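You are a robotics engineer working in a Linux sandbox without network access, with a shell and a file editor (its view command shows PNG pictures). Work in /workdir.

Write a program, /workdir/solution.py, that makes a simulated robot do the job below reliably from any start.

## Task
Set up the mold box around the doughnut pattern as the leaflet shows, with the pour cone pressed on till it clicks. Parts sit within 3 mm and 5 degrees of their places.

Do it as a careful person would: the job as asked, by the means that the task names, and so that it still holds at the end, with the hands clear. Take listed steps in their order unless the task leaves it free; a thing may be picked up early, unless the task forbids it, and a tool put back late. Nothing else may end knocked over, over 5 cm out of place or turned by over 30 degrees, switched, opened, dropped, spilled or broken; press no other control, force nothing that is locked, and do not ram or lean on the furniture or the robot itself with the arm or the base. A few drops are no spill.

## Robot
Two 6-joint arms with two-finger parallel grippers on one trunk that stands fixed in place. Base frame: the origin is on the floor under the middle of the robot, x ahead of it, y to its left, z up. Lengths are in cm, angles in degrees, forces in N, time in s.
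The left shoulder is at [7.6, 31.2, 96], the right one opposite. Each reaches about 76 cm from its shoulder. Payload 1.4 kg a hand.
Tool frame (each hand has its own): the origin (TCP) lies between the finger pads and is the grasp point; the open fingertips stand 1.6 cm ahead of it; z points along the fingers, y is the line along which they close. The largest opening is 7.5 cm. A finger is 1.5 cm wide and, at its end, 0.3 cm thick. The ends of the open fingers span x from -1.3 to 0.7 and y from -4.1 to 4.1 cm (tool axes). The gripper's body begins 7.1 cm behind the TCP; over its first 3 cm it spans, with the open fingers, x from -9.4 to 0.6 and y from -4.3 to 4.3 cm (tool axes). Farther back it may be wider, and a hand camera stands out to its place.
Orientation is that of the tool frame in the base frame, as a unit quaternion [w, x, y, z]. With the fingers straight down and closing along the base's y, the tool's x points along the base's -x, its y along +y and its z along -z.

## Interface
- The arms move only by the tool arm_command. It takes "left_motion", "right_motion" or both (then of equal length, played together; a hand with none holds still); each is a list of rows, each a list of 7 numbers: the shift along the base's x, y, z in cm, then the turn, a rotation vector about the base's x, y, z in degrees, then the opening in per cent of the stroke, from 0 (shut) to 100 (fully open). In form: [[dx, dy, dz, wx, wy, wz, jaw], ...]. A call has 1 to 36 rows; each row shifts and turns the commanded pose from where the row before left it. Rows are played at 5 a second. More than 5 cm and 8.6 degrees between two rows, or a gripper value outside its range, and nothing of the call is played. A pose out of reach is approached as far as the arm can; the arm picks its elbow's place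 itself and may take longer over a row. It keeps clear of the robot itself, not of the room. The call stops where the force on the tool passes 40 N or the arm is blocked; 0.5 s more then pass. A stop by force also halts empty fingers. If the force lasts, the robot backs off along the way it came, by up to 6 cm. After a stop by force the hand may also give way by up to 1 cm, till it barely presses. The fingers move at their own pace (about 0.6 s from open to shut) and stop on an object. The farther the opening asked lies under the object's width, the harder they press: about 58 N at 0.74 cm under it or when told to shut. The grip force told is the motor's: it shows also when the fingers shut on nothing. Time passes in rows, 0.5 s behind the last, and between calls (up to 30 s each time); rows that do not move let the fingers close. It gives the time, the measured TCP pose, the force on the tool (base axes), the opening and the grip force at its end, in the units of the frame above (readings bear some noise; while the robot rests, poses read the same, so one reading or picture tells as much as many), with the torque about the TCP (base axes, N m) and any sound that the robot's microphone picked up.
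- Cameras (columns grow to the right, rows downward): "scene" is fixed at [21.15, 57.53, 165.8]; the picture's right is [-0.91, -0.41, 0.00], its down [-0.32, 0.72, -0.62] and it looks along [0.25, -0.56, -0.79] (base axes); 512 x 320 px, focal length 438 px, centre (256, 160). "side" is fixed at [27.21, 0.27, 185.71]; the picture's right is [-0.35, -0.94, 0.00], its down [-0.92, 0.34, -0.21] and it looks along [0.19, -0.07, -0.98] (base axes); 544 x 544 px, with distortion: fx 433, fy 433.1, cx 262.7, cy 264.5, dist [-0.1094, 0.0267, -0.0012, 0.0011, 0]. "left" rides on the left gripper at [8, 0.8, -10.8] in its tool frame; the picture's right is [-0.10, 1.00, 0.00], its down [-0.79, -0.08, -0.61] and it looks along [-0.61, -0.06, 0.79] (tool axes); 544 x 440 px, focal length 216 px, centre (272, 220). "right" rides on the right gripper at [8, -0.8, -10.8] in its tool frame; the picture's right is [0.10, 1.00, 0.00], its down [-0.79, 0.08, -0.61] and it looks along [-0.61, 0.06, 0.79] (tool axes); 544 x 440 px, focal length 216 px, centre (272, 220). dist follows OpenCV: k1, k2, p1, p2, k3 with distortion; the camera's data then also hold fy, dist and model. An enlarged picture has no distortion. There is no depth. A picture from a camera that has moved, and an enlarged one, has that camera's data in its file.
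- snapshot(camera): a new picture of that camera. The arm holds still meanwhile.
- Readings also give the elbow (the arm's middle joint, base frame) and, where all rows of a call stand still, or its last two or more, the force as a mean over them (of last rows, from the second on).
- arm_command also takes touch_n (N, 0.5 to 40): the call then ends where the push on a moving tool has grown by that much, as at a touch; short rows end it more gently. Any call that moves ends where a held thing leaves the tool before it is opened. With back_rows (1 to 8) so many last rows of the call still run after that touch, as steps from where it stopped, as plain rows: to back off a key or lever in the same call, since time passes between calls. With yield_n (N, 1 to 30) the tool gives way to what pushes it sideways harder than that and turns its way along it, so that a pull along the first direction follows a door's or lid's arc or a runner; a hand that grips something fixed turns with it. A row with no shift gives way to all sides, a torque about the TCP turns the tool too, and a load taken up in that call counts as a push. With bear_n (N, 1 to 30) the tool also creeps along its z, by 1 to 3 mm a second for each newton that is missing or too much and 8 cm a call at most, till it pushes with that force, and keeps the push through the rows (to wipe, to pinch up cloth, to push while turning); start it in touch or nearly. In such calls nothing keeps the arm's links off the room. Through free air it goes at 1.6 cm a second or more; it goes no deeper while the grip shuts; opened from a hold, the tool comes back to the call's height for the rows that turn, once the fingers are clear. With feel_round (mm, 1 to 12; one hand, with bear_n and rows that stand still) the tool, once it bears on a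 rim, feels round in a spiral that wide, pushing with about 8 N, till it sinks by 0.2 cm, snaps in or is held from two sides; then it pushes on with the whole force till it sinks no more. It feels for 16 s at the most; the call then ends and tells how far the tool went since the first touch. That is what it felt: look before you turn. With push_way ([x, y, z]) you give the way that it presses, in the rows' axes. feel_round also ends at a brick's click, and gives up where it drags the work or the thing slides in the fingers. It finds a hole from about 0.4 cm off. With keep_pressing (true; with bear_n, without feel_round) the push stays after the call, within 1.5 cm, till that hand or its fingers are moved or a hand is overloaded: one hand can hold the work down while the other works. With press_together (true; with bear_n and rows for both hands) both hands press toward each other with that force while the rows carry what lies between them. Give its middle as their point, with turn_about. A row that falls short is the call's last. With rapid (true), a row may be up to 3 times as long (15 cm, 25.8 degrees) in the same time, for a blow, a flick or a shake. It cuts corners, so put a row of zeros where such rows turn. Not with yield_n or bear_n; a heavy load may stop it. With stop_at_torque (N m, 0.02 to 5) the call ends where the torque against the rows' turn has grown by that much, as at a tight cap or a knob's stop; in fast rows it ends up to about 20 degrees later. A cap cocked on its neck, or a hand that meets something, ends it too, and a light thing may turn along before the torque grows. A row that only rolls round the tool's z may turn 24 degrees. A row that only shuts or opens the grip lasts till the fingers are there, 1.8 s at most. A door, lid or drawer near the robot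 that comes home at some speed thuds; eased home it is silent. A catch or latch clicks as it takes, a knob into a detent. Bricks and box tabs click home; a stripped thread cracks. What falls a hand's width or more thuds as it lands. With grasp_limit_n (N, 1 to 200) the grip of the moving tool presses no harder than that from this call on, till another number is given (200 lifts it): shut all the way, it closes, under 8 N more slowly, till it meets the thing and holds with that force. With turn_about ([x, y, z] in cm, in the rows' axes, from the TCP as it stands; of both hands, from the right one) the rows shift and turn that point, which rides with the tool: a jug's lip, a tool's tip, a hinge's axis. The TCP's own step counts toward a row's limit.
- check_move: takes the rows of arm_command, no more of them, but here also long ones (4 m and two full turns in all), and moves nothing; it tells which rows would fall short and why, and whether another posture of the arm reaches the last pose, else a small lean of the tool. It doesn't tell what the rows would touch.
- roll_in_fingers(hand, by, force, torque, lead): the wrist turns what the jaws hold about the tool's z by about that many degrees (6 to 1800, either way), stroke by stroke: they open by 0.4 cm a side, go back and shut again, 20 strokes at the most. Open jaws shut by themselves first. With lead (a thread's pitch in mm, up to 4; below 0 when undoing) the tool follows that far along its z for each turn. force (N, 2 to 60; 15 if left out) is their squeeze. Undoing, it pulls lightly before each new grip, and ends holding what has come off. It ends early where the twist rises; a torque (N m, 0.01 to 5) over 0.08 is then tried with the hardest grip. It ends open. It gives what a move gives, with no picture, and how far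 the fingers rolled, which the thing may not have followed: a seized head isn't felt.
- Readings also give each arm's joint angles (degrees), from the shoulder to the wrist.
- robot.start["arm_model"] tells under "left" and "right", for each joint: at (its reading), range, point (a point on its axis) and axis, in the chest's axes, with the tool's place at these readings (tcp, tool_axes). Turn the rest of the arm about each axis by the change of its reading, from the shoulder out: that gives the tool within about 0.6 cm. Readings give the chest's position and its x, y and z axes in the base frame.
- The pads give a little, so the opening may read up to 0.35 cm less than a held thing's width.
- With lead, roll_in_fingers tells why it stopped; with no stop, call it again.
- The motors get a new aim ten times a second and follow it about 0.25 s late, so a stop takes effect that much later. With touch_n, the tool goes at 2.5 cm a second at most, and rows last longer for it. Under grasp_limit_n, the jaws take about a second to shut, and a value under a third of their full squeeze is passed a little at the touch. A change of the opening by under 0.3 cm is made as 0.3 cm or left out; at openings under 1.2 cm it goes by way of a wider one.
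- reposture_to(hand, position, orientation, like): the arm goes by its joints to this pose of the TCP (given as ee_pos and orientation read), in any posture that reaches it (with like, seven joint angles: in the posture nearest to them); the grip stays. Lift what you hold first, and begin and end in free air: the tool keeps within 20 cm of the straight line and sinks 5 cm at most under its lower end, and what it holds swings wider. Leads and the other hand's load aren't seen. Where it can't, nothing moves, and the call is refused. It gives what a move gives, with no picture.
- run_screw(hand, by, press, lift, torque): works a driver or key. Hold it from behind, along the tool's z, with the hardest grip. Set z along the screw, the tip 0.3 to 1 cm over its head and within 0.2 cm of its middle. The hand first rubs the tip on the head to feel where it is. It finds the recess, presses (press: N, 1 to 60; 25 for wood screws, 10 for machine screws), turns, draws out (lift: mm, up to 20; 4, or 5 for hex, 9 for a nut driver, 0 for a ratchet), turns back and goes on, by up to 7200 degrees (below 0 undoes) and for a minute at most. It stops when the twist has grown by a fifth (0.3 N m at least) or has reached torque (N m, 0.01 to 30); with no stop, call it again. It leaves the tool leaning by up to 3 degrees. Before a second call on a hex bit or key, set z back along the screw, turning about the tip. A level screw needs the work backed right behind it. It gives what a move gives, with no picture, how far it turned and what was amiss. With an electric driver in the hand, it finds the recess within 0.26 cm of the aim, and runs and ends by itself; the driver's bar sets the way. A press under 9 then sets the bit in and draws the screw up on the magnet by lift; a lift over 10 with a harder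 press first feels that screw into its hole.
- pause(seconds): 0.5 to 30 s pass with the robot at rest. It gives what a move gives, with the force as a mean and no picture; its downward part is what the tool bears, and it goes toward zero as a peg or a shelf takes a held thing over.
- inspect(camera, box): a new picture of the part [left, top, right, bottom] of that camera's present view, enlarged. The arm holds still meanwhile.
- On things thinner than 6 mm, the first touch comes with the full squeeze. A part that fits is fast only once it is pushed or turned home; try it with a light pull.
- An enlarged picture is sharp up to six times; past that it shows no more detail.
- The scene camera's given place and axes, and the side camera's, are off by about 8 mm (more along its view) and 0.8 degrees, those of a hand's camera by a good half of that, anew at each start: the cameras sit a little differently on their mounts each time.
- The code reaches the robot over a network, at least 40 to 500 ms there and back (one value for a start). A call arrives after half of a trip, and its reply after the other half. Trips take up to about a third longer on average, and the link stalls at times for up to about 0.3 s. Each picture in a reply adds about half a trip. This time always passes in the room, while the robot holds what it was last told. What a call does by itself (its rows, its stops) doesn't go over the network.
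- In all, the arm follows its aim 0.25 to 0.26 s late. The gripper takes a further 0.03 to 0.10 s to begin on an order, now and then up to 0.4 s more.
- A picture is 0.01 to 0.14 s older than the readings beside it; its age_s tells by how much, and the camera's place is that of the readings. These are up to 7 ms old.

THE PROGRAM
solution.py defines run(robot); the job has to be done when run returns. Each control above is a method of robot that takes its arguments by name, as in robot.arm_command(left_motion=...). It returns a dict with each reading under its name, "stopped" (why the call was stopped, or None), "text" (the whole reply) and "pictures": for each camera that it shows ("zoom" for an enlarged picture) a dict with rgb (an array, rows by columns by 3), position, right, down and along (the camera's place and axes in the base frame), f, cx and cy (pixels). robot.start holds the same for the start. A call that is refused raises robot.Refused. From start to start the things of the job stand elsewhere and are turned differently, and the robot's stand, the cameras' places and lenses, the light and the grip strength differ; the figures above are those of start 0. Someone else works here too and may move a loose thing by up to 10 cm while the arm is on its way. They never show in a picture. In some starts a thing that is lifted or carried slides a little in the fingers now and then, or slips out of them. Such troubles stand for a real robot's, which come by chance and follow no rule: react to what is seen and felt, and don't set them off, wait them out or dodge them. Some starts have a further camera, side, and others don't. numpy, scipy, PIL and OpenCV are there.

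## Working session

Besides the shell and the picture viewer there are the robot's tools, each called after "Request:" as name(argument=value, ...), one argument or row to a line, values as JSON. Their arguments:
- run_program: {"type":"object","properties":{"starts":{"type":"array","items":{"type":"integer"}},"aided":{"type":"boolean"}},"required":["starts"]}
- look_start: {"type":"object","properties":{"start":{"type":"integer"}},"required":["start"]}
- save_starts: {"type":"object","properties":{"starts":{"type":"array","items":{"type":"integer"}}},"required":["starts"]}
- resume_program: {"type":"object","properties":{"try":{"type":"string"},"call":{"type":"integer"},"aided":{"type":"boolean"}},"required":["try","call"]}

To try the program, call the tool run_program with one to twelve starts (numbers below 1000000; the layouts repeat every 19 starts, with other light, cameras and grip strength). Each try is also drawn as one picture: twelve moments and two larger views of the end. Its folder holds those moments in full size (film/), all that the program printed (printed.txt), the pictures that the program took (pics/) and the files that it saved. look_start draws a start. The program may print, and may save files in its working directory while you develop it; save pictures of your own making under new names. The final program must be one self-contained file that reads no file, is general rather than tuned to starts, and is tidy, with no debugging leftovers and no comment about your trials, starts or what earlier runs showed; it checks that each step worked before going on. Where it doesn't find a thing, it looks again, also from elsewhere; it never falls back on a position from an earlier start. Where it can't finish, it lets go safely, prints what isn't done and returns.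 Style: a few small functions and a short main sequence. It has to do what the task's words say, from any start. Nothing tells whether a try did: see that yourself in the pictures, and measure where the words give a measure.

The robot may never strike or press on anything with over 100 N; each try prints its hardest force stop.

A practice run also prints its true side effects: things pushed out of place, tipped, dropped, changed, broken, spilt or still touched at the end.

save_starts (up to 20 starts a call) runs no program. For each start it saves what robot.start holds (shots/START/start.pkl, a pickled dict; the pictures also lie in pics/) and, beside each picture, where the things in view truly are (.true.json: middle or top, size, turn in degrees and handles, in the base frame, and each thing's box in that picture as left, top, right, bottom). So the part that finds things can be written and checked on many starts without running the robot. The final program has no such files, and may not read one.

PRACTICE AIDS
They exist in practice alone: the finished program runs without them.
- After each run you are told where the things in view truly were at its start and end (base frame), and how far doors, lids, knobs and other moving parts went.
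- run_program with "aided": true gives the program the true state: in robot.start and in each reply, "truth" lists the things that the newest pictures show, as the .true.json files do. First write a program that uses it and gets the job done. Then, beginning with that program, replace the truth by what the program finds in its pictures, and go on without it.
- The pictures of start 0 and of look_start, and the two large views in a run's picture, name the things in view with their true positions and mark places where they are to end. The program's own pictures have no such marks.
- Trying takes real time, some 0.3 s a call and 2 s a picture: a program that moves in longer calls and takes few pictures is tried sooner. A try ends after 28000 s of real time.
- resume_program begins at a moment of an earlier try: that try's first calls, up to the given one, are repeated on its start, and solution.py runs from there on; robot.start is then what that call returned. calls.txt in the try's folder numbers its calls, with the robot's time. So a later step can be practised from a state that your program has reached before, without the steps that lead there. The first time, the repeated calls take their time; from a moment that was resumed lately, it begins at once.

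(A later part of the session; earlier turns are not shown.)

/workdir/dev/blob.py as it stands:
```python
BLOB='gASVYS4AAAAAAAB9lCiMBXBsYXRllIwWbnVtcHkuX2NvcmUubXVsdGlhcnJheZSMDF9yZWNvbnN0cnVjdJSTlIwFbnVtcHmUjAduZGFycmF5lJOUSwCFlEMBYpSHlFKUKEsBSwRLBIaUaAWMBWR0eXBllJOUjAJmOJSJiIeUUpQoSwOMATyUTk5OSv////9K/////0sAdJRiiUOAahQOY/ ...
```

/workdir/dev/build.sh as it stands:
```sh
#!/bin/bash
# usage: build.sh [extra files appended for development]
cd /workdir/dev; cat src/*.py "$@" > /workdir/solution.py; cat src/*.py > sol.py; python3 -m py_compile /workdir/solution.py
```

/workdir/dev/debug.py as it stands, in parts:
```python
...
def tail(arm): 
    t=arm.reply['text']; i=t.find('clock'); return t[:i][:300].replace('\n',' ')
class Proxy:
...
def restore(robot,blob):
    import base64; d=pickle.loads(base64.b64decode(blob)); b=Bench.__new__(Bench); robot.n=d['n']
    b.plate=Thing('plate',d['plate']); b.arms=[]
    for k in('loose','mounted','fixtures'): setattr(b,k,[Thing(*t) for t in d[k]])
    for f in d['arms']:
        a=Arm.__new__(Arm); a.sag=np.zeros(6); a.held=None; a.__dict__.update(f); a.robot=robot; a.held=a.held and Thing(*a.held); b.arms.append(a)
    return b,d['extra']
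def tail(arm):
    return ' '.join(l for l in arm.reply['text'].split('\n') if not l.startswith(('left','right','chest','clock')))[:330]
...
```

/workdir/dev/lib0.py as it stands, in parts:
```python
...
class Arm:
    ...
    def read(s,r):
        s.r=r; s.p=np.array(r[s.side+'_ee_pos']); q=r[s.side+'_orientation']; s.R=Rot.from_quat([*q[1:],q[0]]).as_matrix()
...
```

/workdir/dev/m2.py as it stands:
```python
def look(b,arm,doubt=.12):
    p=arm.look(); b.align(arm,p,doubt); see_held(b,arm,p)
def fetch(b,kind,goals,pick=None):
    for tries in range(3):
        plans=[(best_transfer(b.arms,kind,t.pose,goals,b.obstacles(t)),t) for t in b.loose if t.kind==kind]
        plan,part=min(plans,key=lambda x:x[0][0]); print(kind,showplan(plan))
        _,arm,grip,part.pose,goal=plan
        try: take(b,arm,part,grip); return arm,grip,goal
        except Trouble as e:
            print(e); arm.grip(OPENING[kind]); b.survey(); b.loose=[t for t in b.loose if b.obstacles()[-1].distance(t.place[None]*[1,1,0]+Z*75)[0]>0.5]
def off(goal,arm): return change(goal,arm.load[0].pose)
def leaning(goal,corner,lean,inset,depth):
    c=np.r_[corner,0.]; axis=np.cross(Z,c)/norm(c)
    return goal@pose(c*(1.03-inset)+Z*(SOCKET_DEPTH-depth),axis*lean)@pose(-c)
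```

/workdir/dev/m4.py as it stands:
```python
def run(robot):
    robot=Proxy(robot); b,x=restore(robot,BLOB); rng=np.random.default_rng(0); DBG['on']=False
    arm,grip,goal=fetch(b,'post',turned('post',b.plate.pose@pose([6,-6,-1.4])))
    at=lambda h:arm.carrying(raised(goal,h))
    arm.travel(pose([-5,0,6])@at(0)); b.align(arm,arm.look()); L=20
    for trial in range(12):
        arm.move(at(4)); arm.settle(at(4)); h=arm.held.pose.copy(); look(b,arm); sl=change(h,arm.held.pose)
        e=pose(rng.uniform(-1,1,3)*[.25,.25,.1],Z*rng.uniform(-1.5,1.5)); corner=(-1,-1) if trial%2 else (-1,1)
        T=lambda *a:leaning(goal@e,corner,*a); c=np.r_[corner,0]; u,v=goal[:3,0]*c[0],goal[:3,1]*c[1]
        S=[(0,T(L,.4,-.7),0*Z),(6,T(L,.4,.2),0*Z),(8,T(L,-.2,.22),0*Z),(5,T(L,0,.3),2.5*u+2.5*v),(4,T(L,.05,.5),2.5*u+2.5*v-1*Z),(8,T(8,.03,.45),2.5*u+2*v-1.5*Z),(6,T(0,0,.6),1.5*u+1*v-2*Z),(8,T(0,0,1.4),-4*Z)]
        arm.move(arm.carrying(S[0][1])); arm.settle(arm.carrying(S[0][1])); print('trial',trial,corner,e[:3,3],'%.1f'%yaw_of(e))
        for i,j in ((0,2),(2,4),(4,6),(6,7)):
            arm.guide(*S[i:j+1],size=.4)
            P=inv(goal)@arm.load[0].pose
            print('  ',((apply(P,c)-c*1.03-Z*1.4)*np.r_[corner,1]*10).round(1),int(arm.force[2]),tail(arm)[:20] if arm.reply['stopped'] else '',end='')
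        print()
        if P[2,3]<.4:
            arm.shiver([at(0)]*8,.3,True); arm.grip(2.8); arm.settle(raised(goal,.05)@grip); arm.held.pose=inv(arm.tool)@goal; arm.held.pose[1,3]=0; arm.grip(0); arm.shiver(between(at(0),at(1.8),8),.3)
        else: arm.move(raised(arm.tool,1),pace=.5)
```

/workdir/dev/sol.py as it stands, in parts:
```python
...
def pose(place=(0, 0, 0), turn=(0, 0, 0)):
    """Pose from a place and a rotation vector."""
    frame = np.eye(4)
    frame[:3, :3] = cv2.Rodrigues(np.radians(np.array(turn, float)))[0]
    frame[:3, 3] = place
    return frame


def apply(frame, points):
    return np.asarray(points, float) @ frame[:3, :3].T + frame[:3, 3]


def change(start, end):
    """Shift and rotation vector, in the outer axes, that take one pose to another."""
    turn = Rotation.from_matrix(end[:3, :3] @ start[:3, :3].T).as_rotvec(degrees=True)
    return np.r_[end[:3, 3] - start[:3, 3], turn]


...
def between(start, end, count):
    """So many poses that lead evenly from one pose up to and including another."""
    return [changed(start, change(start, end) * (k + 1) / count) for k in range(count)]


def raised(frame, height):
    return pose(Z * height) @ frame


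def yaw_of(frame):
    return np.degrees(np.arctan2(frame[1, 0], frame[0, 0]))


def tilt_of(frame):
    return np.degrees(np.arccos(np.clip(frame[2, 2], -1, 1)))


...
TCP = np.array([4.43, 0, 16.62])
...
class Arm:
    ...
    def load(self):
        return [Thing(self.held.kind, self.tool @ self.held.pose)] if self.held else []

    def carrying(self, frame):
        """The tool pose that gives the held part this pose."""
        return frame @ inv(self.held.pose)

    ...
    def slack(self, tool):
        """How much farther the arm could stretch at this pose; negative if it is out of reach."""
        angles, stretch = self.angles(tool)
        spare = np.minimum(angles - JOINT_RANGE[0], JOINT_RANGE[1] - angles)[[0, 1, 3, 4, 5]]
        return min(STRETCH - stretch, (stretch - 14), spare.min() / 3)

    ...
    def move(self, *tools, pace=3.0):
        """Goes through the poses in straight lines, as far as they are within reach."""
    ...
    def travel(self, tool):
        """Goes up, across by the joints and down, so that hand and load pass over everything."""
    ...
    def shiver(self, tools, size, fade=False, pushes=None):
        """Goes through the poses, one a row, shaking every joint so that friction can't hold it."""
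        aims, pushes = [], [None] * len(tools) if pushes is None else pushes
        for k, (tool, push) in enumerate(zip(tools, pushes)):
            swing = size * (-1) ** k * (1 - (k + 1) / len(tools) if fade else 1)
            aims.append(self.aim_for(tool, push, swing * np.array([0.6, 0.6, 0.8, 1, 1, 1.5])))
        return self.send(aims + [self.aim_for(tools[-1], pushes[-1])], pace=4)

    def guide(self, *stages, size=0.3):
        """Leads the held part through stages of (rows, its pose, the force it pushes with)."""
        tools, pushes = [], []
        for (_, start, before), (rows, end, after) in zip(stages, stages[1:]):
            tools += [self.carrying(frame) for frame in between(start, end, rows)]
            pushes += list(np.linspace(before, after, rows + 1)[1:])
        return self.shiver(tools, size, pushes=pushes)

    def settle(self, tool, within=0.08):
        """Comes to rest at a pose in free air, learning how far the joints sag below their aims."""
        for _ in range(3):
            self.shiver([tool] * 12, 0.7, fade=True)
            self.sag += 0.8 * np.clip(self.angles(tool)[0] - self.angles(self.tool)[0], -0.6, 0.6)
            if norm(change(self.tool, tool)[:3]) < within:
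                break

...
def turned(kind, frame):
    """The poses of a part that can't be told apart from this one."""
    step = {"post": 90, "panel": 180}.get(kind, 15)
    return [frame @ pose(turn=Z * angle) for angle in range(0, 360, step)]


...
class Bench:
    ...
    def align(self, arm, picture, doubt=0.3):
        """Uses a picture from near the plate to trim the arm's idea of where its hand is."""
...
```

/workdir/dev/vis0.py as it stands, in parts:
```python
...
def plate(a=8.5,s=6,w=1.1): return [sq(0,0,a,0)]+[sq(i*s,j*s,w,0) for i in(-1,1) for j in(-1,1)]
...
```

Request:
resume_program(
  try="012_start0",
  call=110,
)

```text
start 0: the program ran to its end; ended at 850 s after 240 calls; force stops 0; side effects: none; picture: runs/021_start0/film.png
truly, at the start (base frame, cm): doughnut pattern middle [42.8, -25.4, 74.9], turned 26.0 degrees; corner post middle [49.6, 17.4, 77.5], turned -23.0 degrees; corner post middle [66.3, 2.7, 77.5], turned -17.0 degrees; corner post middle [55.7, -13.7, 77.5], turned 31.0 degrees; corner post middle [45.2, -13.8, 77.5], turned -169.0 degrees; mold panel middle [59.6, 33.8, 77.3], turned -23.0 degrees; mold panel middle [58.2, 30.5, 77.3], turned -23.0 degrees; mold panel middle [56.8, 27.2, 77.3], turned -23.0 degrees; mold panel middle [55.4, 23.9, 77.3], turned -23.0 degrees; pour cone middle [46.2, -7.9, 75.8], turned 124.0 degrees; letter c block middle [41.8, -43.5, 75.6], turned -90.0 degrees; letter a block middle [41.8, -36.0, 75.6], turned -90.0 degrees; display sign middle [49.8, 61.2, 83.5], turned 180.0 degrees; letter t block middle [50.3, -43.5, 75.6], turned -90.0 degrees; letter m block middle [50.3, -36.0, 75.6], turned -90.0 degrees; tube lid middle [40.8, 71.0, 74.7],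 turned 180.0 degrees
truly, at the end (base frame, cm): doughnut pattern middle [52.9, 5.5, 77.1], turned 44.0 degrees; corner post middle [49.6, 17.4, 77.5], turned -23.0 degrees; corner post middle [66.3, 2.7, 77.5], turned -17.0 degrees; corner post middle [59.8, 2.3, 77.2], turned -14.0 degrees; corner post middle [45.2, -13.8, 77.5], turned -169.0 degrees; mold panel middle [59.6, 33.8, 77.3], turned -23.0 degrees; mold panel middle [58.2, 30.5, 77.3], turned -23.0 degrees; mold panel middle [56.8, 27.2, 77.3], turned -23.0 degrees; mold panel middle [55.4, 23.9, 77.3], turned -23.0 degrees; pour cone middle [52.8, 5.5, 79.9], turned 173.0 degrees; mold base middle [52.8, 5.5, 76.5], turned -90.0 degrees; leaflet middle [83.7, 6.5, 87.3], turned -91.0 degrees; slotted block middle [57.5, 28.9, 74.8], turned -113.0 degrees; display sign middle [49.8, 61.2, 83.5], turned 180.0 degrees; letter m block middle [50.3, -36.0, 75.6], turned -90.0 degrees; sign rest middle [49.8, 61.5, 75.0], turned -90.0 degrees
post right cost 0.7 tilt 40 along 0.0 heading 31>3
trial 0 (-1, 1) [ 0.07 -0.12 -0.09] -1.5
   [-0.6 -1.3 -2.4] 0    [ 0.1  0.  -5.6] 0    [ 0.   1.3 -7.5] 1    [ -0.9  -0.5 -15.4] 4 
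trial 1 (-1, -1) [0.16 0.21 0.02] 0.7
   [ 1.1 -0.1 -3.6] -1    [  9.   10.4 -17. ] 0    [  8.6   5.  -11.9] 0    [  5.9   1.9 -19.7] 0 
trial 2 (-1, 1) [0.02 0.22 0.06] -1.5
   [ 2.   3.3 -2.4] 0    [  7.8   9.4 -10.9] 0    [ 9.2  3.5 -9.8] 0    [  2.5   1.9 -17.8] 1 
trial 3 (-1, -1) [ 0.18 -0.23  0.05] -1.0
   [ 0.1  3.5 -2.5] 0    [  9.5  15.5 -17.6] 0    [  9.5  10.6 -12.7] 0    [  3.6   3.9 -17.7] 0 
trial 4 (-1, 1) [ 0.18  0.02 -0.04] -0.2
   [-0.   1.1 -2.6] 0    [  6.2   6.9 -11.4] 0    [  6.6   1.1 -10. ] 0    [  6.4  -4.2 -20.1] 0 
trial 5 (-1, -1) [-0.24 -0.19  0.03] 0.4
   [ 4.9  4.1 -2.9] -1    [ 13.7  15.1 -17.5] 1    [ 13.2   9.1 -11.2] 1    [  7.9   4.6 -16.1] 3 
trial 6 (-1, 1) [ 0.06 -0.06  0.1 ] 1.4
   [ 2.8  0.4 -2.2] 0    [  7.4   6.9 -10. ] 0    [ 10.3  -1.1 -10.3] 0    [  9.3  -4.5 -20.6] 1 
trial 7 (-1, -1) [0.09 0.08 0.04] -0.3
   [ 1.9  1.4 -3.2] 0    [ 10.5  12.2 -17.2] 0    [  9.7   7.8 -10.8] 0    [  6.2   2.7 -19.4] 0 
trial 8 (-1, 1) [-0.18  0.11  0.01] -0.6
   [ 4.1  2.7 -2.8] 0    [  9.    9.7 -10.4] 0    [10.4  2.6 -8.1] 1    [  7.6  -1.4 -17. ] 3 
trial 9 (-1, -1) [-0.01  0.19  0.09] -0.4
   [ 2.2  0.9 -1.3] -1    [ 12.   11.8 -16.3] 0    [ 10.9   6.7 -10.8] 0    [ 10.1   3.6 -21.2] 0 
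trial 10 (-1, 1) [ 0.04 -0.09  0.02] -0.5
   [ 2.2 -0.6 -3. ] 0    [  6.5   6.8 -11.1] 0    [  8.9   0.1 -11. ] 1    [  7.8  -4.9 -20.3] 0 
trial 11 (-1, -1) [-0.05  0.2  -0.05] 0.4
   [ 3.   0.5 -4.2] -1    [ 12.6  11.2 -18.8] 0    [ 10.9   6.4 -11.8] 1    [ 10.    2.4 -21.1] 0
```

```bash
cd /workdir; grep -n -i -E "heard|left the|slip|stopped" runs/020_start0/replies.txt | head; python3 - <<'E'
import re
t=open('/workdir/runs/020_start0/replies.txt').read().split('--- ')
for b in t[1:]:
    n=int(b.split()[0])
    if 225<n<250: print(n,re.search(r'right_ee_pos: (.*)',b).group(1),re.search(r'right_finger_gap: (.*)',b).group(1),re.search(r'right_ft_force: (.*)',b).group(1),' '.join(l for l in b.split('\n')[1:] if not l.startswith(('left','right','chest','clock')))[:150])
E
```

```text
2207:stopped in row 2 (right hand): the held thing left the tool; the commanded pose is now the measured one
226 [58.84, 0.19, 84.95] 0.0 [2.0, 0.3, 0.5] 
229 [57.97, 0.96, 82.99] 0.0 [2.8, 1.9, -0.9] 
230 [58.12, 1.0, 83.4] 0.0 [1.4, 0.7, 0.8] 
231 [58.12, 0.93, 83.33] 0.0 [2.2, 2.2, 0.7] 
232 [58.17, 0.97, 83.31] 0.0 [-2.1, -1.4, 0.6] 
233 [57.2, 0.8, 81.7] 0.0 [-3.2, -2.5, 0.4] 
234 [57.1, 1.89, 81.5] 0.0 [-1.5, -1.6, 0.4] 
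235 [58.08, 0.56, 81.29] 0.0 [-4.7, -2.4, 0.3] 
236 [58.61, 0.19, 80.65] 0.0 [3.9, 1.7, 1.3] 
237 [59.01, 0.33, 81.14] 0.0 [2.2, 1.4, 0.9] 
238 [58.89, 0.29, 80.87] 3.0 [0.4, -0.4, -1.4] 
239 [59.07, 0.38, 81.16] 3.0 [-3.2, -2.3, 0.5] 
240 [59.05, 0.25, 81.07] 3.0 [2.2, 0.9, -0.2] 
241 [59.0, 0.28, 81.0] 3.0 [-2.6, -1.5, 0.1] 
242 [58.9, 0.24, 80.8] 0.0 [4.2, 3.3, -0.6] 
243 [58.87, 0.19, 82.57] 0.0 [-1.8, -0.8, -1.7] 
244 [58.88, 0.13, 84.73] 0.0 [2.0, 1.0, -1.9] 
245 [58.84, 0.14, 84.94] 0.0 [2.1, 1.4, 0.9] 
246 [58.77, 0.14, 84.84] 0.0 [-0.6, -1.4, -0.5] 
247 [58.84, 0.17, 85.0] 0.0 [-5.9, -4.7, -0.1] 
```

```bash
cd /workdir; cat > dev/rep.py <<'E'
import re,sys
t=open(f'/workdir/runs/{sys.argv[1]}/replies.txt').read().split('--- '); lo,hi=int(sys.argv[2]),int(sys.argv[3]); S=sys.argv[4] if len(sys.argv)>4 else 'right'
for b in t[1:]:
    n=int(b.split()[0])
    g=lambda k:re.search(k+r': (.*)',b).group(1)
    if lo<=n<=hi: print(n,g('clock'),g(S+'_ee_pos'),g(S+'_finger_gap'),g(S+'_gripper_force'),g(S+'_ft_force'),' '.join(l for l in b.split('\n')[1:] if not l.startswith(('left','right','chest','clock')))[:150])
E
grep -n -E "heard|left the|slip|stopped" runs/021_start0/replies.txt | head; python3 dev/rep.py 020_start0 216 226; python3 dev/rep.py 021_start0 112 148
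```

```text
531:stopped in row 10 (right hand): the held thing left the tool; the commanded pose is now the measured one
2082:stopped in row 6 (right hand): the held thing left the tool; the commanded pose is now the measured one
216 502.1 [57.83, -1.11, 82.28] 1.91 58.0 [-0.9, -0.2, 0.6] 
217 505.6 [58.72, 0.16, 81.79] 1.91 58.2 [1.8, 0.6, 1.6] 
218 508.3 [58.83, 0.13, 81.15] 1.91 58.5 [-2.9, -2.4, 0.0] 
219 510.9 [58.92, 0.25, 81.26] 1.91 57.3 [1.5, 0.6, -0.6] 
220 512.2 [58.93, 0.24, 81.25] 3.01 0.1 [-0.7, -1.1, -0.3] 
221 515.7 [59.17, 0.42, 81.15] 3.01 0.1 [-2.5, -2.4, 0.2] 
222 519.2 [58.96, 0.33, 80.97] 3.01 0.0 [0.1, -0.5, -0.2] 
223 520.5 [58.97, 0.28, 80.98] 1.92 57.5 [1.7, 1.0, 0.8] 
224 523.1 [58.89, 0.12, 82.56] 1.92 57.9 [3.0, 2.4, -0.3] 
225 524.5 [58.86, 0.13, 84.67] 0.0 42.7 [-0.4, 0.9, -1.2] stopped in row 2 (right hand): the held thing left the tool; the commanded pose is now the measured one 
226 527.9 [58.84, 0.19, 84.95] 0.0 43.0 [2.0, 0.3, 0.5] 
112 236.2 [55.84, -12.81, 86.08] 3.78 0.0 [0.3, 0.0, 2.1] 
115 240.6 [56.01, -13.2, 84.34] 3.78 0.1 [-1.8, 0.7, -1.3] 
116 242.4 [56.1, -13.11, 79.89] 3.78 0.1 [-0.4, -0.5, 1.2] 
117 245.1 [56.14, -13.05, 79.74] 3.78 0.1 [-1.4, -1.1, -0.5] 
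118 246.4 [56.14, -13.03, 79.76] 1.9 58.3 [0.2, -0.1, -0.5] 
119 248.1 [55.99, -13.04, 81.99] 1.9 58.0 [0.6, -0.3, -1.4] 
120 251.3 [53.41, 0.33, 86.83] 1.9 57.8 [-2.2, -2.1, -0.3] 
122 252.9 [58.85, 0.02, 85.0] 1.9 58.1 [-6.0, -4.1, -0.2] 
123 256.4 [58.79, 0.03, 84.79] 1.9 57.7 [-3.9, -1.0, 0.1] 
126 258.5 [57.86, 1.3, 83.07] 1.9 57.9 [0.5, -0.3, 0.1] 
127 262.0 [57.84, 1.23, 82.96] 1.9 58.4 [-0.5, -1.0, 0.0] 
128 265.5 [57.89, 1.17, 82.89] 1.9 58.3 [-0.6, 0.0, -0.6] 
129 269.0 [57.88, 1.13, 82.98] 1.9 57.7 [2.9, 1.2, -0.2] 
130 272.9 [57.48, 1.57, 82.15] 1.9 57.7 [-0.6, -0.2, -0.7] 
131 275.8 [57.47, 1.69, 81.83] 1.9 57.7 [-0.9, -4.5, 0.4] 
132 279.6 [58.85, 0.35, 81.41] 1.9 58.3 [3.4, 0.5, 1.4] 
133 282.3 [58.95, 0.18, 80.61] 1.9 58.3 [3.9, 2.4, 4.7] 
134 285.0 [58.99, 0.17, 80.76] 1.9 57.5 [4.5, 2.5, -0.4] 
135 286.3 [59.11, 0.27, 80.97] 2.8 0.2 [-0.3, 0.4, -0.6] 
136 289.8 [59.03, 0.36, 80.96] 2.8 0.1 [-0.6, -1.2, -1.4] 
137 293.2 [58.9, 0.28, 80.88] 2.8 0.0 [2.7, 2.3, 0.0] 
138 294.5 [58.89, 0.2, 80.98] 1.92 57.9 [2.3, 1.1, 0.1] 
139 297.3 [58.94, 0.15, 82.72] 0.0 44.4 [-1.9, -1.5, -0.5] stopped in row 10 (right hand): the held thing left the tool; the commanded pose is now the measured one 
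140 298.4 [58.82, 0.1, 84.68] 0.0 44.2 [-0.1, 1.2, -1.5] 
141 301.9 [58.74, 0.04, 84.89] 0.0 44.8 [2.9, 2.5, 0.2] 
142 305.3 [58.82, 0.21, 85.11] 0.0 44.3 [-2.7, -2.9, -0.4] 
143 308.8 [58.8, 0.29, 85.02] 0.0 44.3 [-4.1, -2.1, -1.6] 
146 310.9 [58.23, -0.66, 82.91] 0.0 44.3 [2.0, 1.9, 0.3] 
147 314.4 [58.23, -0.6, 82.99] 0.0 44.8 [-0.1, 0.7, 0.8] 
148 317.9 [58.33, -0.33, 83.38] 0.0 44.7 [-0.5, -0.6, -0.7] 
```

```bash
cd /workdir/dev; python3 - <<'E'
s=open('m4.py').read()
i=s.index("        if P[2,3]<.4:")
s=s[:i]+'''        if arm.gap<1: print('lost'); return
        if P[2,3]<.4: arm.shiver([at(0)]*4,.3,True); arm.shiver(between(at(0),at(1.8),8),.3)
        else: arm.move(raised(arm.tool,1),pace=.5)
'''
open('m4.py','w').write(s)
E
./build.sh debug.py m2.py blob.py m4.py
```

```text
(no output)
```

Request:
resume_program(
  try="012_start0",
  call=110,
)

```text
start 0: the program ran to its end; ended at 668 s after 176 calls; force stops 0; side effects: mold post2 is still touched; picture: runs/022_start0/film.png
truly, at the start (base frame, cm): doughnut pattern middle [42.8, -25.4, 74.9], turned 26.0 degrees; corner post middle [49.6, 17.4, 77.5], turned -23.0 degrees; corner post middle [66.3, 2.7, 77.5], turned -17.0 degrees; corner post middle [55.7, -13.7, 77.5], turned 31.0 degrees; corner post middle [45.2, -13.8, 77.5], turned -169.0 degrees; mold panel middle [59.6, 33.8, 77.3], turned -23.0 degrees; mold panel middle [58.2, 30.5, 77.3], turned -23.0 degrees; mold panel middle [56.8, 27.2, 77.3], turned -23.0 degrees; mold panel middle [55.4, 23.9, 77.3], turned -23.0 degrees; pour cone middle [46.2, -7.9, 75.8], turned 124.0 degrees; letter c block middle [41.8, -43.5, 75.6], turned -90.0 degrees; letter a block middle [41.8, -36.0, 75.6],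 turned -90.0 degrees; display sign middle [49.8, 61.2, 83.5], turned 180.0 degrees; letter t block middle [50.3, -43.5, 75.6], turned -90.0 degrees; letter m block middle [50.3, -36.0, 75.6], turned -90.0 degrees; tube lid middle [40.8, 71.0, 74.7], turned 180.0 degrees
truly, at the end (base frame, cm): doughnut pattern middle [52.9, 5.5, 77.1], turned 44.0 degrees; corner post middle [49.6, 17.4, 77.5], turned -23.0 degrees; corner post middle [66.3, 2.7, 77.5], turned -17.0 degrees; corner post middle [59.1, -0.4, 80.1], turned 0.0 degrees; corner post middle [45.2, -13.8, 77.5], turned -169.0 degrees; mold panel middle [59.6, 33.8, 77.3], turned -23.0 degrees; mold panel middle [58.2, 30.5, 77.3], turned -23.0 degrees; mold panel middle [56.8, 27.2, 77.3], turned -23.0 degrees; mold panel middle [55.4, 23.9, 77.3], turned -23.0 degrees; pour cone middle [52.8, 5.5, 79.9], turned 173.0 degrees; mold base middle [52.8, 5.5, 76.5], turned -90.0 degrees; leaflet middle [83.7, 6.5, 87.3], turned -91.0 degrees; slotted block middle [57.5, 28.9, 74.8], turned -113.0 degrees; display sign middle [49.8, 61.2, 83.5], turned 180.0 degrees; letter m block middle [50.3, -36.0, 75.6], turned -90.0 degrees; sign rest middle [49.8, 61.5, 75.0], turned -90.0 degrees
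post right cost 0.7 tilt 40 along 0.0 heading 31>3
trial 0 (-1, 1) [ 0.07 -0.12 -0.09] -1.5
   [ 0.3 -0.8 -2.8] 0    [ 1.6 -0.3 -6.6] 2    [ 1.7  1.3 -8.1] 1    [  0.7  -1.5 -15.6] 5 
trial 1 (-1, -1) [0.16 0.21 0.02] 0.7
   [-0.2 -0.7 -2.6] 0    [-0.2  2.8 -5.1] 7    [-2.5  0.6 -2.7] 6    [-7.8  0.4 -4.4] 12 
trial 2 (-1, 1) [0.02 0.22 0.06] -1.5
   [-0.1  5.3  1.1] 0    [ 0.2 13.  -1.3] 3    [ 2.2 10.3 -1.3] 8    [-8.   8.4 -3.4] 12 
trial 3 (-1, -1) [ 0.18 -0.23  0.05] -1.0
   [-0.9  2.3 -1. ] -2    [ 2.1  3.1 -6.2] 3    [ 1.2  1.  -7.2] 0    [  0.8   1.5 -15.3] 2 
trial 4 (-1, 1) [ 0.18  0.02 -0.04] -0.2
   [-2.  -0.4 -0.9] 0    [ 0.9 -0.5 -6.2] 0    [ 1.6  0.7 -7.9] 1    [  0.5  -1.5 -15.6] 6 
trial 5 (-1, -1) [-0.24 -0.19  0.03] 0.4
   [ 2.4  3.4 -0. ] -1    [ 0.2  6.6 -1.2] 5    [ 0.1  4.5 -2. ] 6    [-2.6  5.8 -4.5] 12 
trial 6 (-1, 1) [ 0.06 -0.06  0.1 ] 1.4
   [-0.2  1.1 -0.2] -1    [ 0.   9.4 -1.4] 1    [ 0.8  5.3 -1.8] 2    [-5.4  4.2 -4.1] 11 
trial 7 (-1, -1) [0.09 0.08 0.04] -0.3
   [ 0.6  1.4 -2.6] 0    [ 1.9  2.8 -5.9] 1    [ 1.8 -0.3 -6.7] 0    [  0.8   0.6 -15.5] 5 
trial 8 (-1, 1) [-0.18  0.11  0.01] -0.6
   [ 1.6  1.9 -0.4] 0    [ 0.9  8.2 -1.8] 3    [ 2.2  7.  -1.8] 7    [-4.5  5.7 -4.1] 11 
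trial 9 (-1, -1) [-0.01  0.19  0.09] -0.4
   [ 2.2 -0.4 -2.1] -2    [ 2.6  2.  -5.9] 3    [ 1.8 -0.9 -5.5] 0    [  2.   -1.4 -14.6] 1 
trial 10 (-1, 1) [ 0.04 -0.09  0.02] -0.5
   [-0.1  1.6  0. ] 0    [-0.6  9.2 -1.1] 3    [ 0.1  4.9 -1.5] 8    [-0.9  3.4 -4.4] 13 
trial 11 (-1, -1) [-0.05  0.2  -0.05] 0.4
   [ 1.  -0.9 -2.4] -1    [ 2.4  2.9 -6.5] 6    [ 2.  -0.3 -8.6] 0    [  1.7  -0.1 -15.4] 5
```

```bash
cd /workdir/dev; cat > m4.py <<'E'
_grips=grips
def grips(kind): return [(c,g) for c,g in _grips(kind) if 180-tilt_of(g)>54]
def run(robot):
    robot=Proxy(robot); b,x=restore(robot,BLOB); rng=np.random.default_rng(0); DBG['on']=False
    arm,grip,goal=fetch(b,'post',turned('post',b.plate.pose@pose([6,-6,-1.4])))
    at=lambda h:arm.carrying(raised(goal,h))
    arm.travel(pose([-5,0,6])@at(0)); b.align(arm,arm.look()); L=16
    for trial in range(12):
        arm.move(at(4)); arm.settle(at(4)); h=arm.held.pose.copy(); look(b,arm); sl=change(h,arm.held.pose)
        e=pose(rng.uniform(-1,1,3)*[.25,.25,.1],Z*rng.uniform(-1.5,1.5)); corner=(1,-1) if trial%2 else (1,1)
        T=lambda *a:leaning(goal@e,corner,*a); c=np.r_[corner,0]; u,v=goal[:3,0]*c[0],goal[:3,1]*c[1]
        S=[(0,T(L,.4,-.7),0*Z),(6,T(L,.4,.35),-.5*Z),(8,T(L,0,.45),2*u+2.5*v-1.5*Z),(4,T(L,0,.5),3*u+3*v-2*Z),(12,T(0,0,.7),2*u+2*v-2*Z),(8,T(0,0,1.4),-4*Z)]
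        arm.move(arm.carrying(S[0][1])); arm.settle(arm.carrying(S[0][1])); print('trial',trial,corner,e[:3,3],'%.1f'%yaw_of(e),'slack %.1f'%arm.slack(arm.carrying(S[0][1])))
        for i,j in ((0,1),(1,3),(3,4),(4,5)):
            arm.guide(*S[i:j+1],size=.4)
            P=inv(goal)@arm.load[0].pose
            print('  ',((apply(P,c)-c*1.03-Z*1.4)*np.r_[corner,1]*10).round(1),int(arm.force[2]),tail(arm)[:20] if arm.reply['stopped'] else '',end='')
        print()
        if arm.gap<1: print('lost'); return
        if P[2,3]<.4: arm.shiver([at(0)]*4,.3,True); arm.shiver(between(at(0),at(1.8),8),.3)
        else: arm.move(raised(arm.tool,1),pace=.5)
E
./build.sh debug.py m2.py blob.py m4.py
```

```text
(no output)
```

Request:
resume_program(
  try="012_start0",
  call=110,
)

```text
start 0: the program ran to its end; ended at 697 s after 189 calls; force stops 0; side effects: mold post0 is still touched; picture: runs/023_start0/film.png
truly, at the start (base frame, cm): doughnut pattern middle [42.8, -25.4, 74.9], turned 26.0 degrees; corner post middle [49.6, 17.4, 77.5], turned -23.0 degrees; corner post middle [66.3, 2.7, 77.5], turned -17.0 degrees; corner post middle [55.7, -13.7, 77.5], turned 31.0 degrees; corner post middle [45.2, -13.8, 77.5], turned -169.0 degrees; mold panel middle [59.6, 33.8, 77.3], turned -23.0 degrees; mold panel middle [58.2, 30.5, 77.3], turned -23.0 degrees; mold panel middle [56.8, 27.2, 77.3], turned -23.0 degrees; mold panel middle [55.4, 23.9, 77.3], turned -23.0 degrees; pour cone middle [46.2, -7.9, 75.8], turned 124.0 degrees; letter c block middle [41.8, -43.5, 75.6], turned -90.0 degrees; letter a block middle [41.8, -36.0, 75.6], turned -90.0 degrees; display sign middle [49.8, 61.2, 83.5], turned 180.0 degrees; letter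 t block middle [50.3, -43.5, 75.6], turned -90.0 degrees; letter m block middle [50.3, -36.0, 75.6], turned -90.0 degrees; tube lid middle [40.8, 71.0, 74.7], turned 180.0 degrees
truly, at the end (base frame, cm): doughnut pattern middle [52.9, 5.5, 77.1], turned 44.0 degrees; corner post middle [59.1, -1.0, 80.4], turned 0.0 degrees; corner post middle [66.3, 2.7, 77.5], turned -17.0 degrees; corner post middle [55.7, -13.7, 77.5], turned 31.0 degrees; corner post middle [45.2, -13.8, 77.5], turned -169.0 degrees; mold panel middle [59.6, 33.8, 77.3], turned -23.0 degrees; mold panel middle [58.2, 30.5, 77.3], turned -23.0 degrees; mold panel middle [56.8, 27.2, 77.3], turned -23.0 degrees; mold panel middle [55.4, 23.9, 77.3], turned -23.0 degrees; pour cone middle [52.8, 5.5, 79.9], turned 173.0 degrees; mold base middle [52.8, 5.5, 76.5], turned -90.0 degrees; leaflet middle [83.7, 6.5, 87.3], turned -91.0 degrees; slotted block middle [57.5, 28.9, 74.8], turned -113.0 degrees; letter c block middle [41.8, -43.5, 75.6], turned -90.0 degrees; letter a block middle [41.8, -36.0, 75.6], turned -90.0 degrees; letter t block middle [50.3, -43.5, 75.6], turned -90.0 degrees
post left cost 1.4 tilt 55 along 0.0 heading -21>3
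trial 0 (1, 1) [ 0.07 -0.12 -0.09] -1.5 slack 4.4
   [-2.8 -5.9 -1.4] 0    [ 1.4  2.  -6.9] 0    [ 1.5  2.6 -8.1] 0    [  0.2   0.5 -15.1] 5 
trial 1 (1, -1) [0.16 0.21 0.02] 0.7 slack -0.9
   [ -7.7 -12.1  -2.3] 4    [ 2.7  5.5 -0. ] 1    [14.3  9.4  0.7] 1    [13.4  7.9 -2.7] 12 
trial 2 (1, 1) [0.02 0.22 0.06] -1.5 slack 4.2
   [-4.7 -1.5 -2.3] 0    [10.2 14.5 -1.2] 1    [ 7.3 10.2 -0.1] 4    [ 7.9  5.6 -2.3] 11 
trial 3 (1, -1) [ 0.18 -0.23  0.05] -1.0 slack -0.9
   [-8.7 -7.3 -3. ] 0    [ 2.7 11.1  2.2] 0    [12.4 15.3 -0.1] 2    [12.1 13.3 -2.8] 9 
trial 4 (1, 1) [ 0.18  0.02 -0.04] -0.2 slack 4.1
   [-1.6 -4.2 -3. ] 0    [ 1.1  2.3 -4.9] 3    [ 0.3  2.2 -9. ] 0    [ -1.2   0.9 -15.6] 3 
trial 5 (1, -1) [-0.24 -0.19  0.03] 0.4 slack -0.4
   [-10.6  -6.8  -7.5] 0    [ 3.4 10.4  0.2] 1    [ 9.  13.6  0.4] 0    [ 8.7 11.5 -2.8] 11 
trial 6 (1, 1) [ 0.06 -0.06  0.1 ] 1.4 slack 4.4
   [-3.9 -5.4 -0.1] 1    [ 1.3  3.6 -4.4] 2    [ 0.7  3.9 -2.1] 5    [ 1.1  2.9 -4.2] 13 
trial 7 (1, -1) [0.09 0.08 0.04] -0.3 slack 0.3
   [-0.8 -3.3  2.6] 0    [11.8 15.3  7.2] 0    [4.7 6.9 1.3] 0    [ 4.6  5.1 -1.7] 6 
trial 8 (1, 1) [-0.18  0.11  0.01] -0.6 slack 5.4
   [-4.3 -3.1 -0.6] 0    [ 7.9 14.  -1. ] 2    [ 5.6  8.6 -0.1] 3    [ 7.3  3.6 -1.9] 9 
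trial 9 (1, -1) [-0.01  0.19  0.09] -0.4 slack 0.9
   [-4.5 -4.5 -1.9] 0    [10.6 14.3  2.9] 0    [4.3 7.2 0.6] -1    [ 5.9  4.8 -2.1] 9 
trial 10 (1, 1) [ 0.04 -0.09  0.02] -0.5 slack 5.4
   [-3.1 -4.4 -2.5] 0    [ 0.1  1.9 -5.3] 2    [-0.   1.8 -8.1] 1    [ -1.4   0.3 -15.3] 4 
trial 11 (1, -1) [-0.05  0.2  -0.05] 0.4 slack 1.0
   [-3.3 -4.3 -0.1] 0    [ 9.8 13.7  1.7] -1    [3.5 7.5 0.7] 0    [ 4.3  4.7 -2.2] 8
```

```bash
cd /workdir/dev; python3 - <<'E'
import re
s=open('m4.py').read()
s=re.sub(r"S=\[\(0,T.*","w=goal[:3,3]+Z-apply(at(0),-TCP); w/=norm(w)\n        S=[(0,T(L,.4,-.7),0*Z),(6,T(L,.4,.4),-1.5*Z),(6,T(L,.3,.45),2.5*v-2*Z),(6,T(L,0,.5),4*w+2*v-1.5*Z),(12,T(0,0,.6),4*w+2*v-1*Z),(8,T(0,0,1.4),-4*Z)]",s)
s=s.replace("corner=(1,-1) if trial%2 else (1,1)","corner=(1,1)").replace("((0,1),(1,3),(3,4),(4,5))","((0,2),(2,3),(3,4),(4,5))")
open('m4.py','w').write(s)
E
./build.sh debug.py m2.py blob.py m4.py
```

```text
(no output)
```

Request:
resume_program(
  try="012_start0",
  call=110,
)

```text
start 0: the program ran to its end; ended at 508 s after 116 calls; force stops 0; side effects: mold post0 is still touched; picture: runs/024_start0/film.png
truly, at the start (base frame, cm): doughnut pattern middle [42.8, -25.4, 74.9], turned 26.0 degrees; corner post middle [49.6, 17.4, 77.5], turned -23.0 degrees; corner post middle [66.3, 2.7, 77.5], turned -17.0 degrees; corner post middle [55.7, -13.7, 77.5], turned 31.0 degrees; corner post middle [45.2, -13.8, 77.5], turned -169.0 degrees; mold panel middle [59.6, 33.8, 77.3], turned -23.0 degrees; mold panel middle [58.2, 30.5, 77.3], turned -23.0 degrees; mold panel middle [56.8, 27.2, 77.3], turned -23.0 degrees; mold panel middle [55.4, 23.9, 77.3], turned -23.0 degrees; pour cone middle [46.2, -7.9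, 75.8], turned 124.0 degrees; letter c block middle [41.8, -43.5, 75.6], turned -90.0 degrees; letter a block middle [41.8, -36.0, 75.6], turned -90.0 degrees; display sign middle [49.8, 61.2, 83.5], turned 180.0 degrees; letter t block middle [50.3, -43.5, 75.6], turned -90.0 degrees; letter m block middle [50.3, -36.0, 75.6], turned -90.0 degrees; tube lid middle [40.8, 71.0, 74.7], turned 180.0 degrees
truly, at the end (base frame, cm): doughnut pattern middle [52.9, 5.5, 77.1], turned 44.0 degrees; corner post middle [56.2, -1.0, 77.2], turned 47.0 degrees; corner post middle [66.3, 2.7, 77.5], turned -17.0 degrees; corner post middle [55.7, -13.7, 77.5], turned 31.0 degrees; corner post middle [45.2, -13.8, 77.5], turned -169.0 degrees; mold panel middle [59.6, 33.8, 77.3], turned -23.0 degrees; mold panel middle [58.2, 30.5, 77.3], turned -23.0 degrees; mold panel middle [56.8, 27.2, 77.3], turned -23.0 degrees; mold panel middle [55.4, 23.9, 77.3], turned -23.0 degrees; pour cone middle [52.8, 5.5, 79.9], turned 173.0 degrees; mold base middle [52.8, 5.5, 76.5], turned -90.0 degrees; leaflet middle [83.7, 6.5, 87.3], turned -91.0 degrees; slotted block middle [57.5, 28.9, 74.8], turned -113.0 degrees; letter c block middle [41.8, -43.5, 75.6], turned -90.0 degrees; letter a block middle [41.8, -36.0, 75.6], turned -90.0 degrees; letter t block middle [50.3, -43.5, 75.6], turned -90.0 degrees
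post left cost 1.4 tilt 55 along 0.0 heading -21>3
trial 0 (1, 1) [ 0.07 -0.12 -0.09] -1.5 slack 4.4
   [-0.2  1.9 -5.9] 0    [ 0.5  2.6 -6.9] 3    [ 1.   3.1 -9.6] 0    [ -0.2   1.1 -15. ] 4 
trial 1 (1, 1) [0.16 0.21 0.02] 0.7 slack 4.5
   [-1.3  2.2 -4.9] 2    [ 0.3  2.4 -7.1] 1    [-0.1  3.  -8.7] 0    [ -0.1   2.  -14.9] 4 
trial 2 (1, 1) [0.02 0.22 0.06] -1.5 slack 4.8
   [-3.2  2.3 -3.5] 1    [ 0.3  2.8 -4.8] 1    [ 0.3  2.7 -7.6] 0    [ -0.5   1.3 -14.2] 0 
trial 3 (1, 1) [ 0.18 -0.23  0.05] -1.0 slack 4.6
   [-0.7  1.3 -5.3] 1    [ 0.   2.2 -7.8] 3    [ -0.1   2.5 -10.5] 0    [ -0.6   1.1 -15.8] 7 
trial 4 (1, 1) [ 0.18  0.02 -0.04] -0.2 slack 4.7
   [-0.5  1.9 -5.3] 0    [ 0.7  2.7 -7.2] 2    [  0.4   3.  -10.1] 0    [ -0.5   1.3 -15.1] 5 
trial 5 (1, 1) [-0.24 -0.19  0.03] 0.4 slack 5.0
   [-4.5  1.7 -3.7] 3    [-1.7  2.2 -6.5] 4    [-2.3  3.  -8.2] 1    [ -4.2  -1.2 -14. ] 4 
trial 6 (1, 1) [ 0.06 -0.06  0.1 ] 1.4 slack 4.7
   [4.3 1.2 1.1] 4    [ 7.8  7.1 -2.7] 5    [ -7.6  12.7 -15.9] 1    [ -8.8   6.  -22.6] 1 
lost
```

```bash
cd /workdir; python3 dev/rep.py 024_start0 196 226 left; ls runs/024_start0/pics | grep png | tail -8
```

```text
196 433.8 [59.66, -0.22, 79.17] 1.92 58.3 [1.3, -1.9, -0.6] 
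197 436.4 [59.58, -0.26, 80.88] 1.92 57.5 [4.8, -2.8, -1.0] 
198 437.5 [59.58, -0.21, 82.89] 1.92 58.2 [-0.3, 0.2, -1.1] 
199 441.0 [59.42, -0.27, 82.87] 1.92 58.0 [0.2, -1.4, -2.3] 
200 444.4 [59.56, -0.25, 83.12] 1.92 57.7 [0.1, -1.0, -2.6] 
203 446.6 [60.22, 0.32, 82.05] 1.92 57.5 [2.1, -0.7, -0.8] 
204 450.0 [59.96, 0.26, 81.7] 1.92 57.5 [-2.1, 0.1, -0.8] 
205 453.5 [60.14, 0.24, 81.84] 1.92 58.2 [-3.2, 1.5, 0.0] 
206 457.0 [59.92, 0.24, 81.52] 1.92 57.6 [2.1, -1.5, -0.4] 
207 460.5 [60.1, 0.88, 80.46] 1.92 57.5 [-2.3, 0.2, 3.5] 
208 462.8 [60.35, 0.96, 80.18] 1.92 58.6 [-0.7, -2.8, 4.1] 
209 466.2 [59.52, 0.03, 79.76] 1.92 57.8 [-1.0, 0.0, 1.7] 
210 468.9 [59.31, -0.37, 79.17] 1.92 57.6 [-1.6, 1.9, 4.1] 
211 470.8 [59.58, -0.12, 79.26] 1.92 57.7 [-1.4, -1.5, 2.6] 
212 473.5 [59.6, -0.21, 80.85] 1.92 58.1 [4.0, -2.4, -1.8] 
213 474.6 [59.75, -0.22, 83.28] 1.92 58.2 [-1.9, 0.6, -1.5] 
214 476.9 [59.82, -0.56, 83.58] 0.0 44.5 [-0.2, -0.5, 0.2] stopped in row 7 (left hand): the held thing left the tool; the commanded pose is now the measured one 
215 480.4 [59.83, 0.11, 83.24] 0.0 44.3 [1.6, -1.6, -0.5] 
216 483.8 [59.63, -0.13, 83.21] 0.0 44.5 [0.4, 0.0, 0.5] 
219 485.9 [60.29, 0.48, 82.04] 0.0 44.4 [-6.0, 4.4, 0.7] 
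220 489.4 [60.3, 0.43, 81.82] 0.0 44.4 [-3.2, 2.7, 0.7] 
221 492.9 [60.37, 0.4, 81.75] 0.0 45.0 [-2.5, 1.2, 0.6] 
222 496.4 [60.33, 0.29, 81.74] 0.0 44.6 [-0.8, 1.0, 1.4] 
223 499.9 [60.85, 0.9, 80.93] 0.0 45.1 [3.4, -1.4, 4.9] 
224 502.1 [61.19, 1.44, 80.55] 0.0 44.3 [3.2, -1.2, 5.4] 
225 505.6 [59.14, 0.81, 79.0] 0.0 44.3 [-4.5, 2.1, 1.8] 
226 508.3 [59.03, 0.22, 78.35] 0.0 44.5 [1.3, -0.8, 1.7] 
209_left.png
210_zoom.png
225_left.png
226_zoom.png
241_left.png
242_zoom.png
259_left.png
260_zoom.png
```

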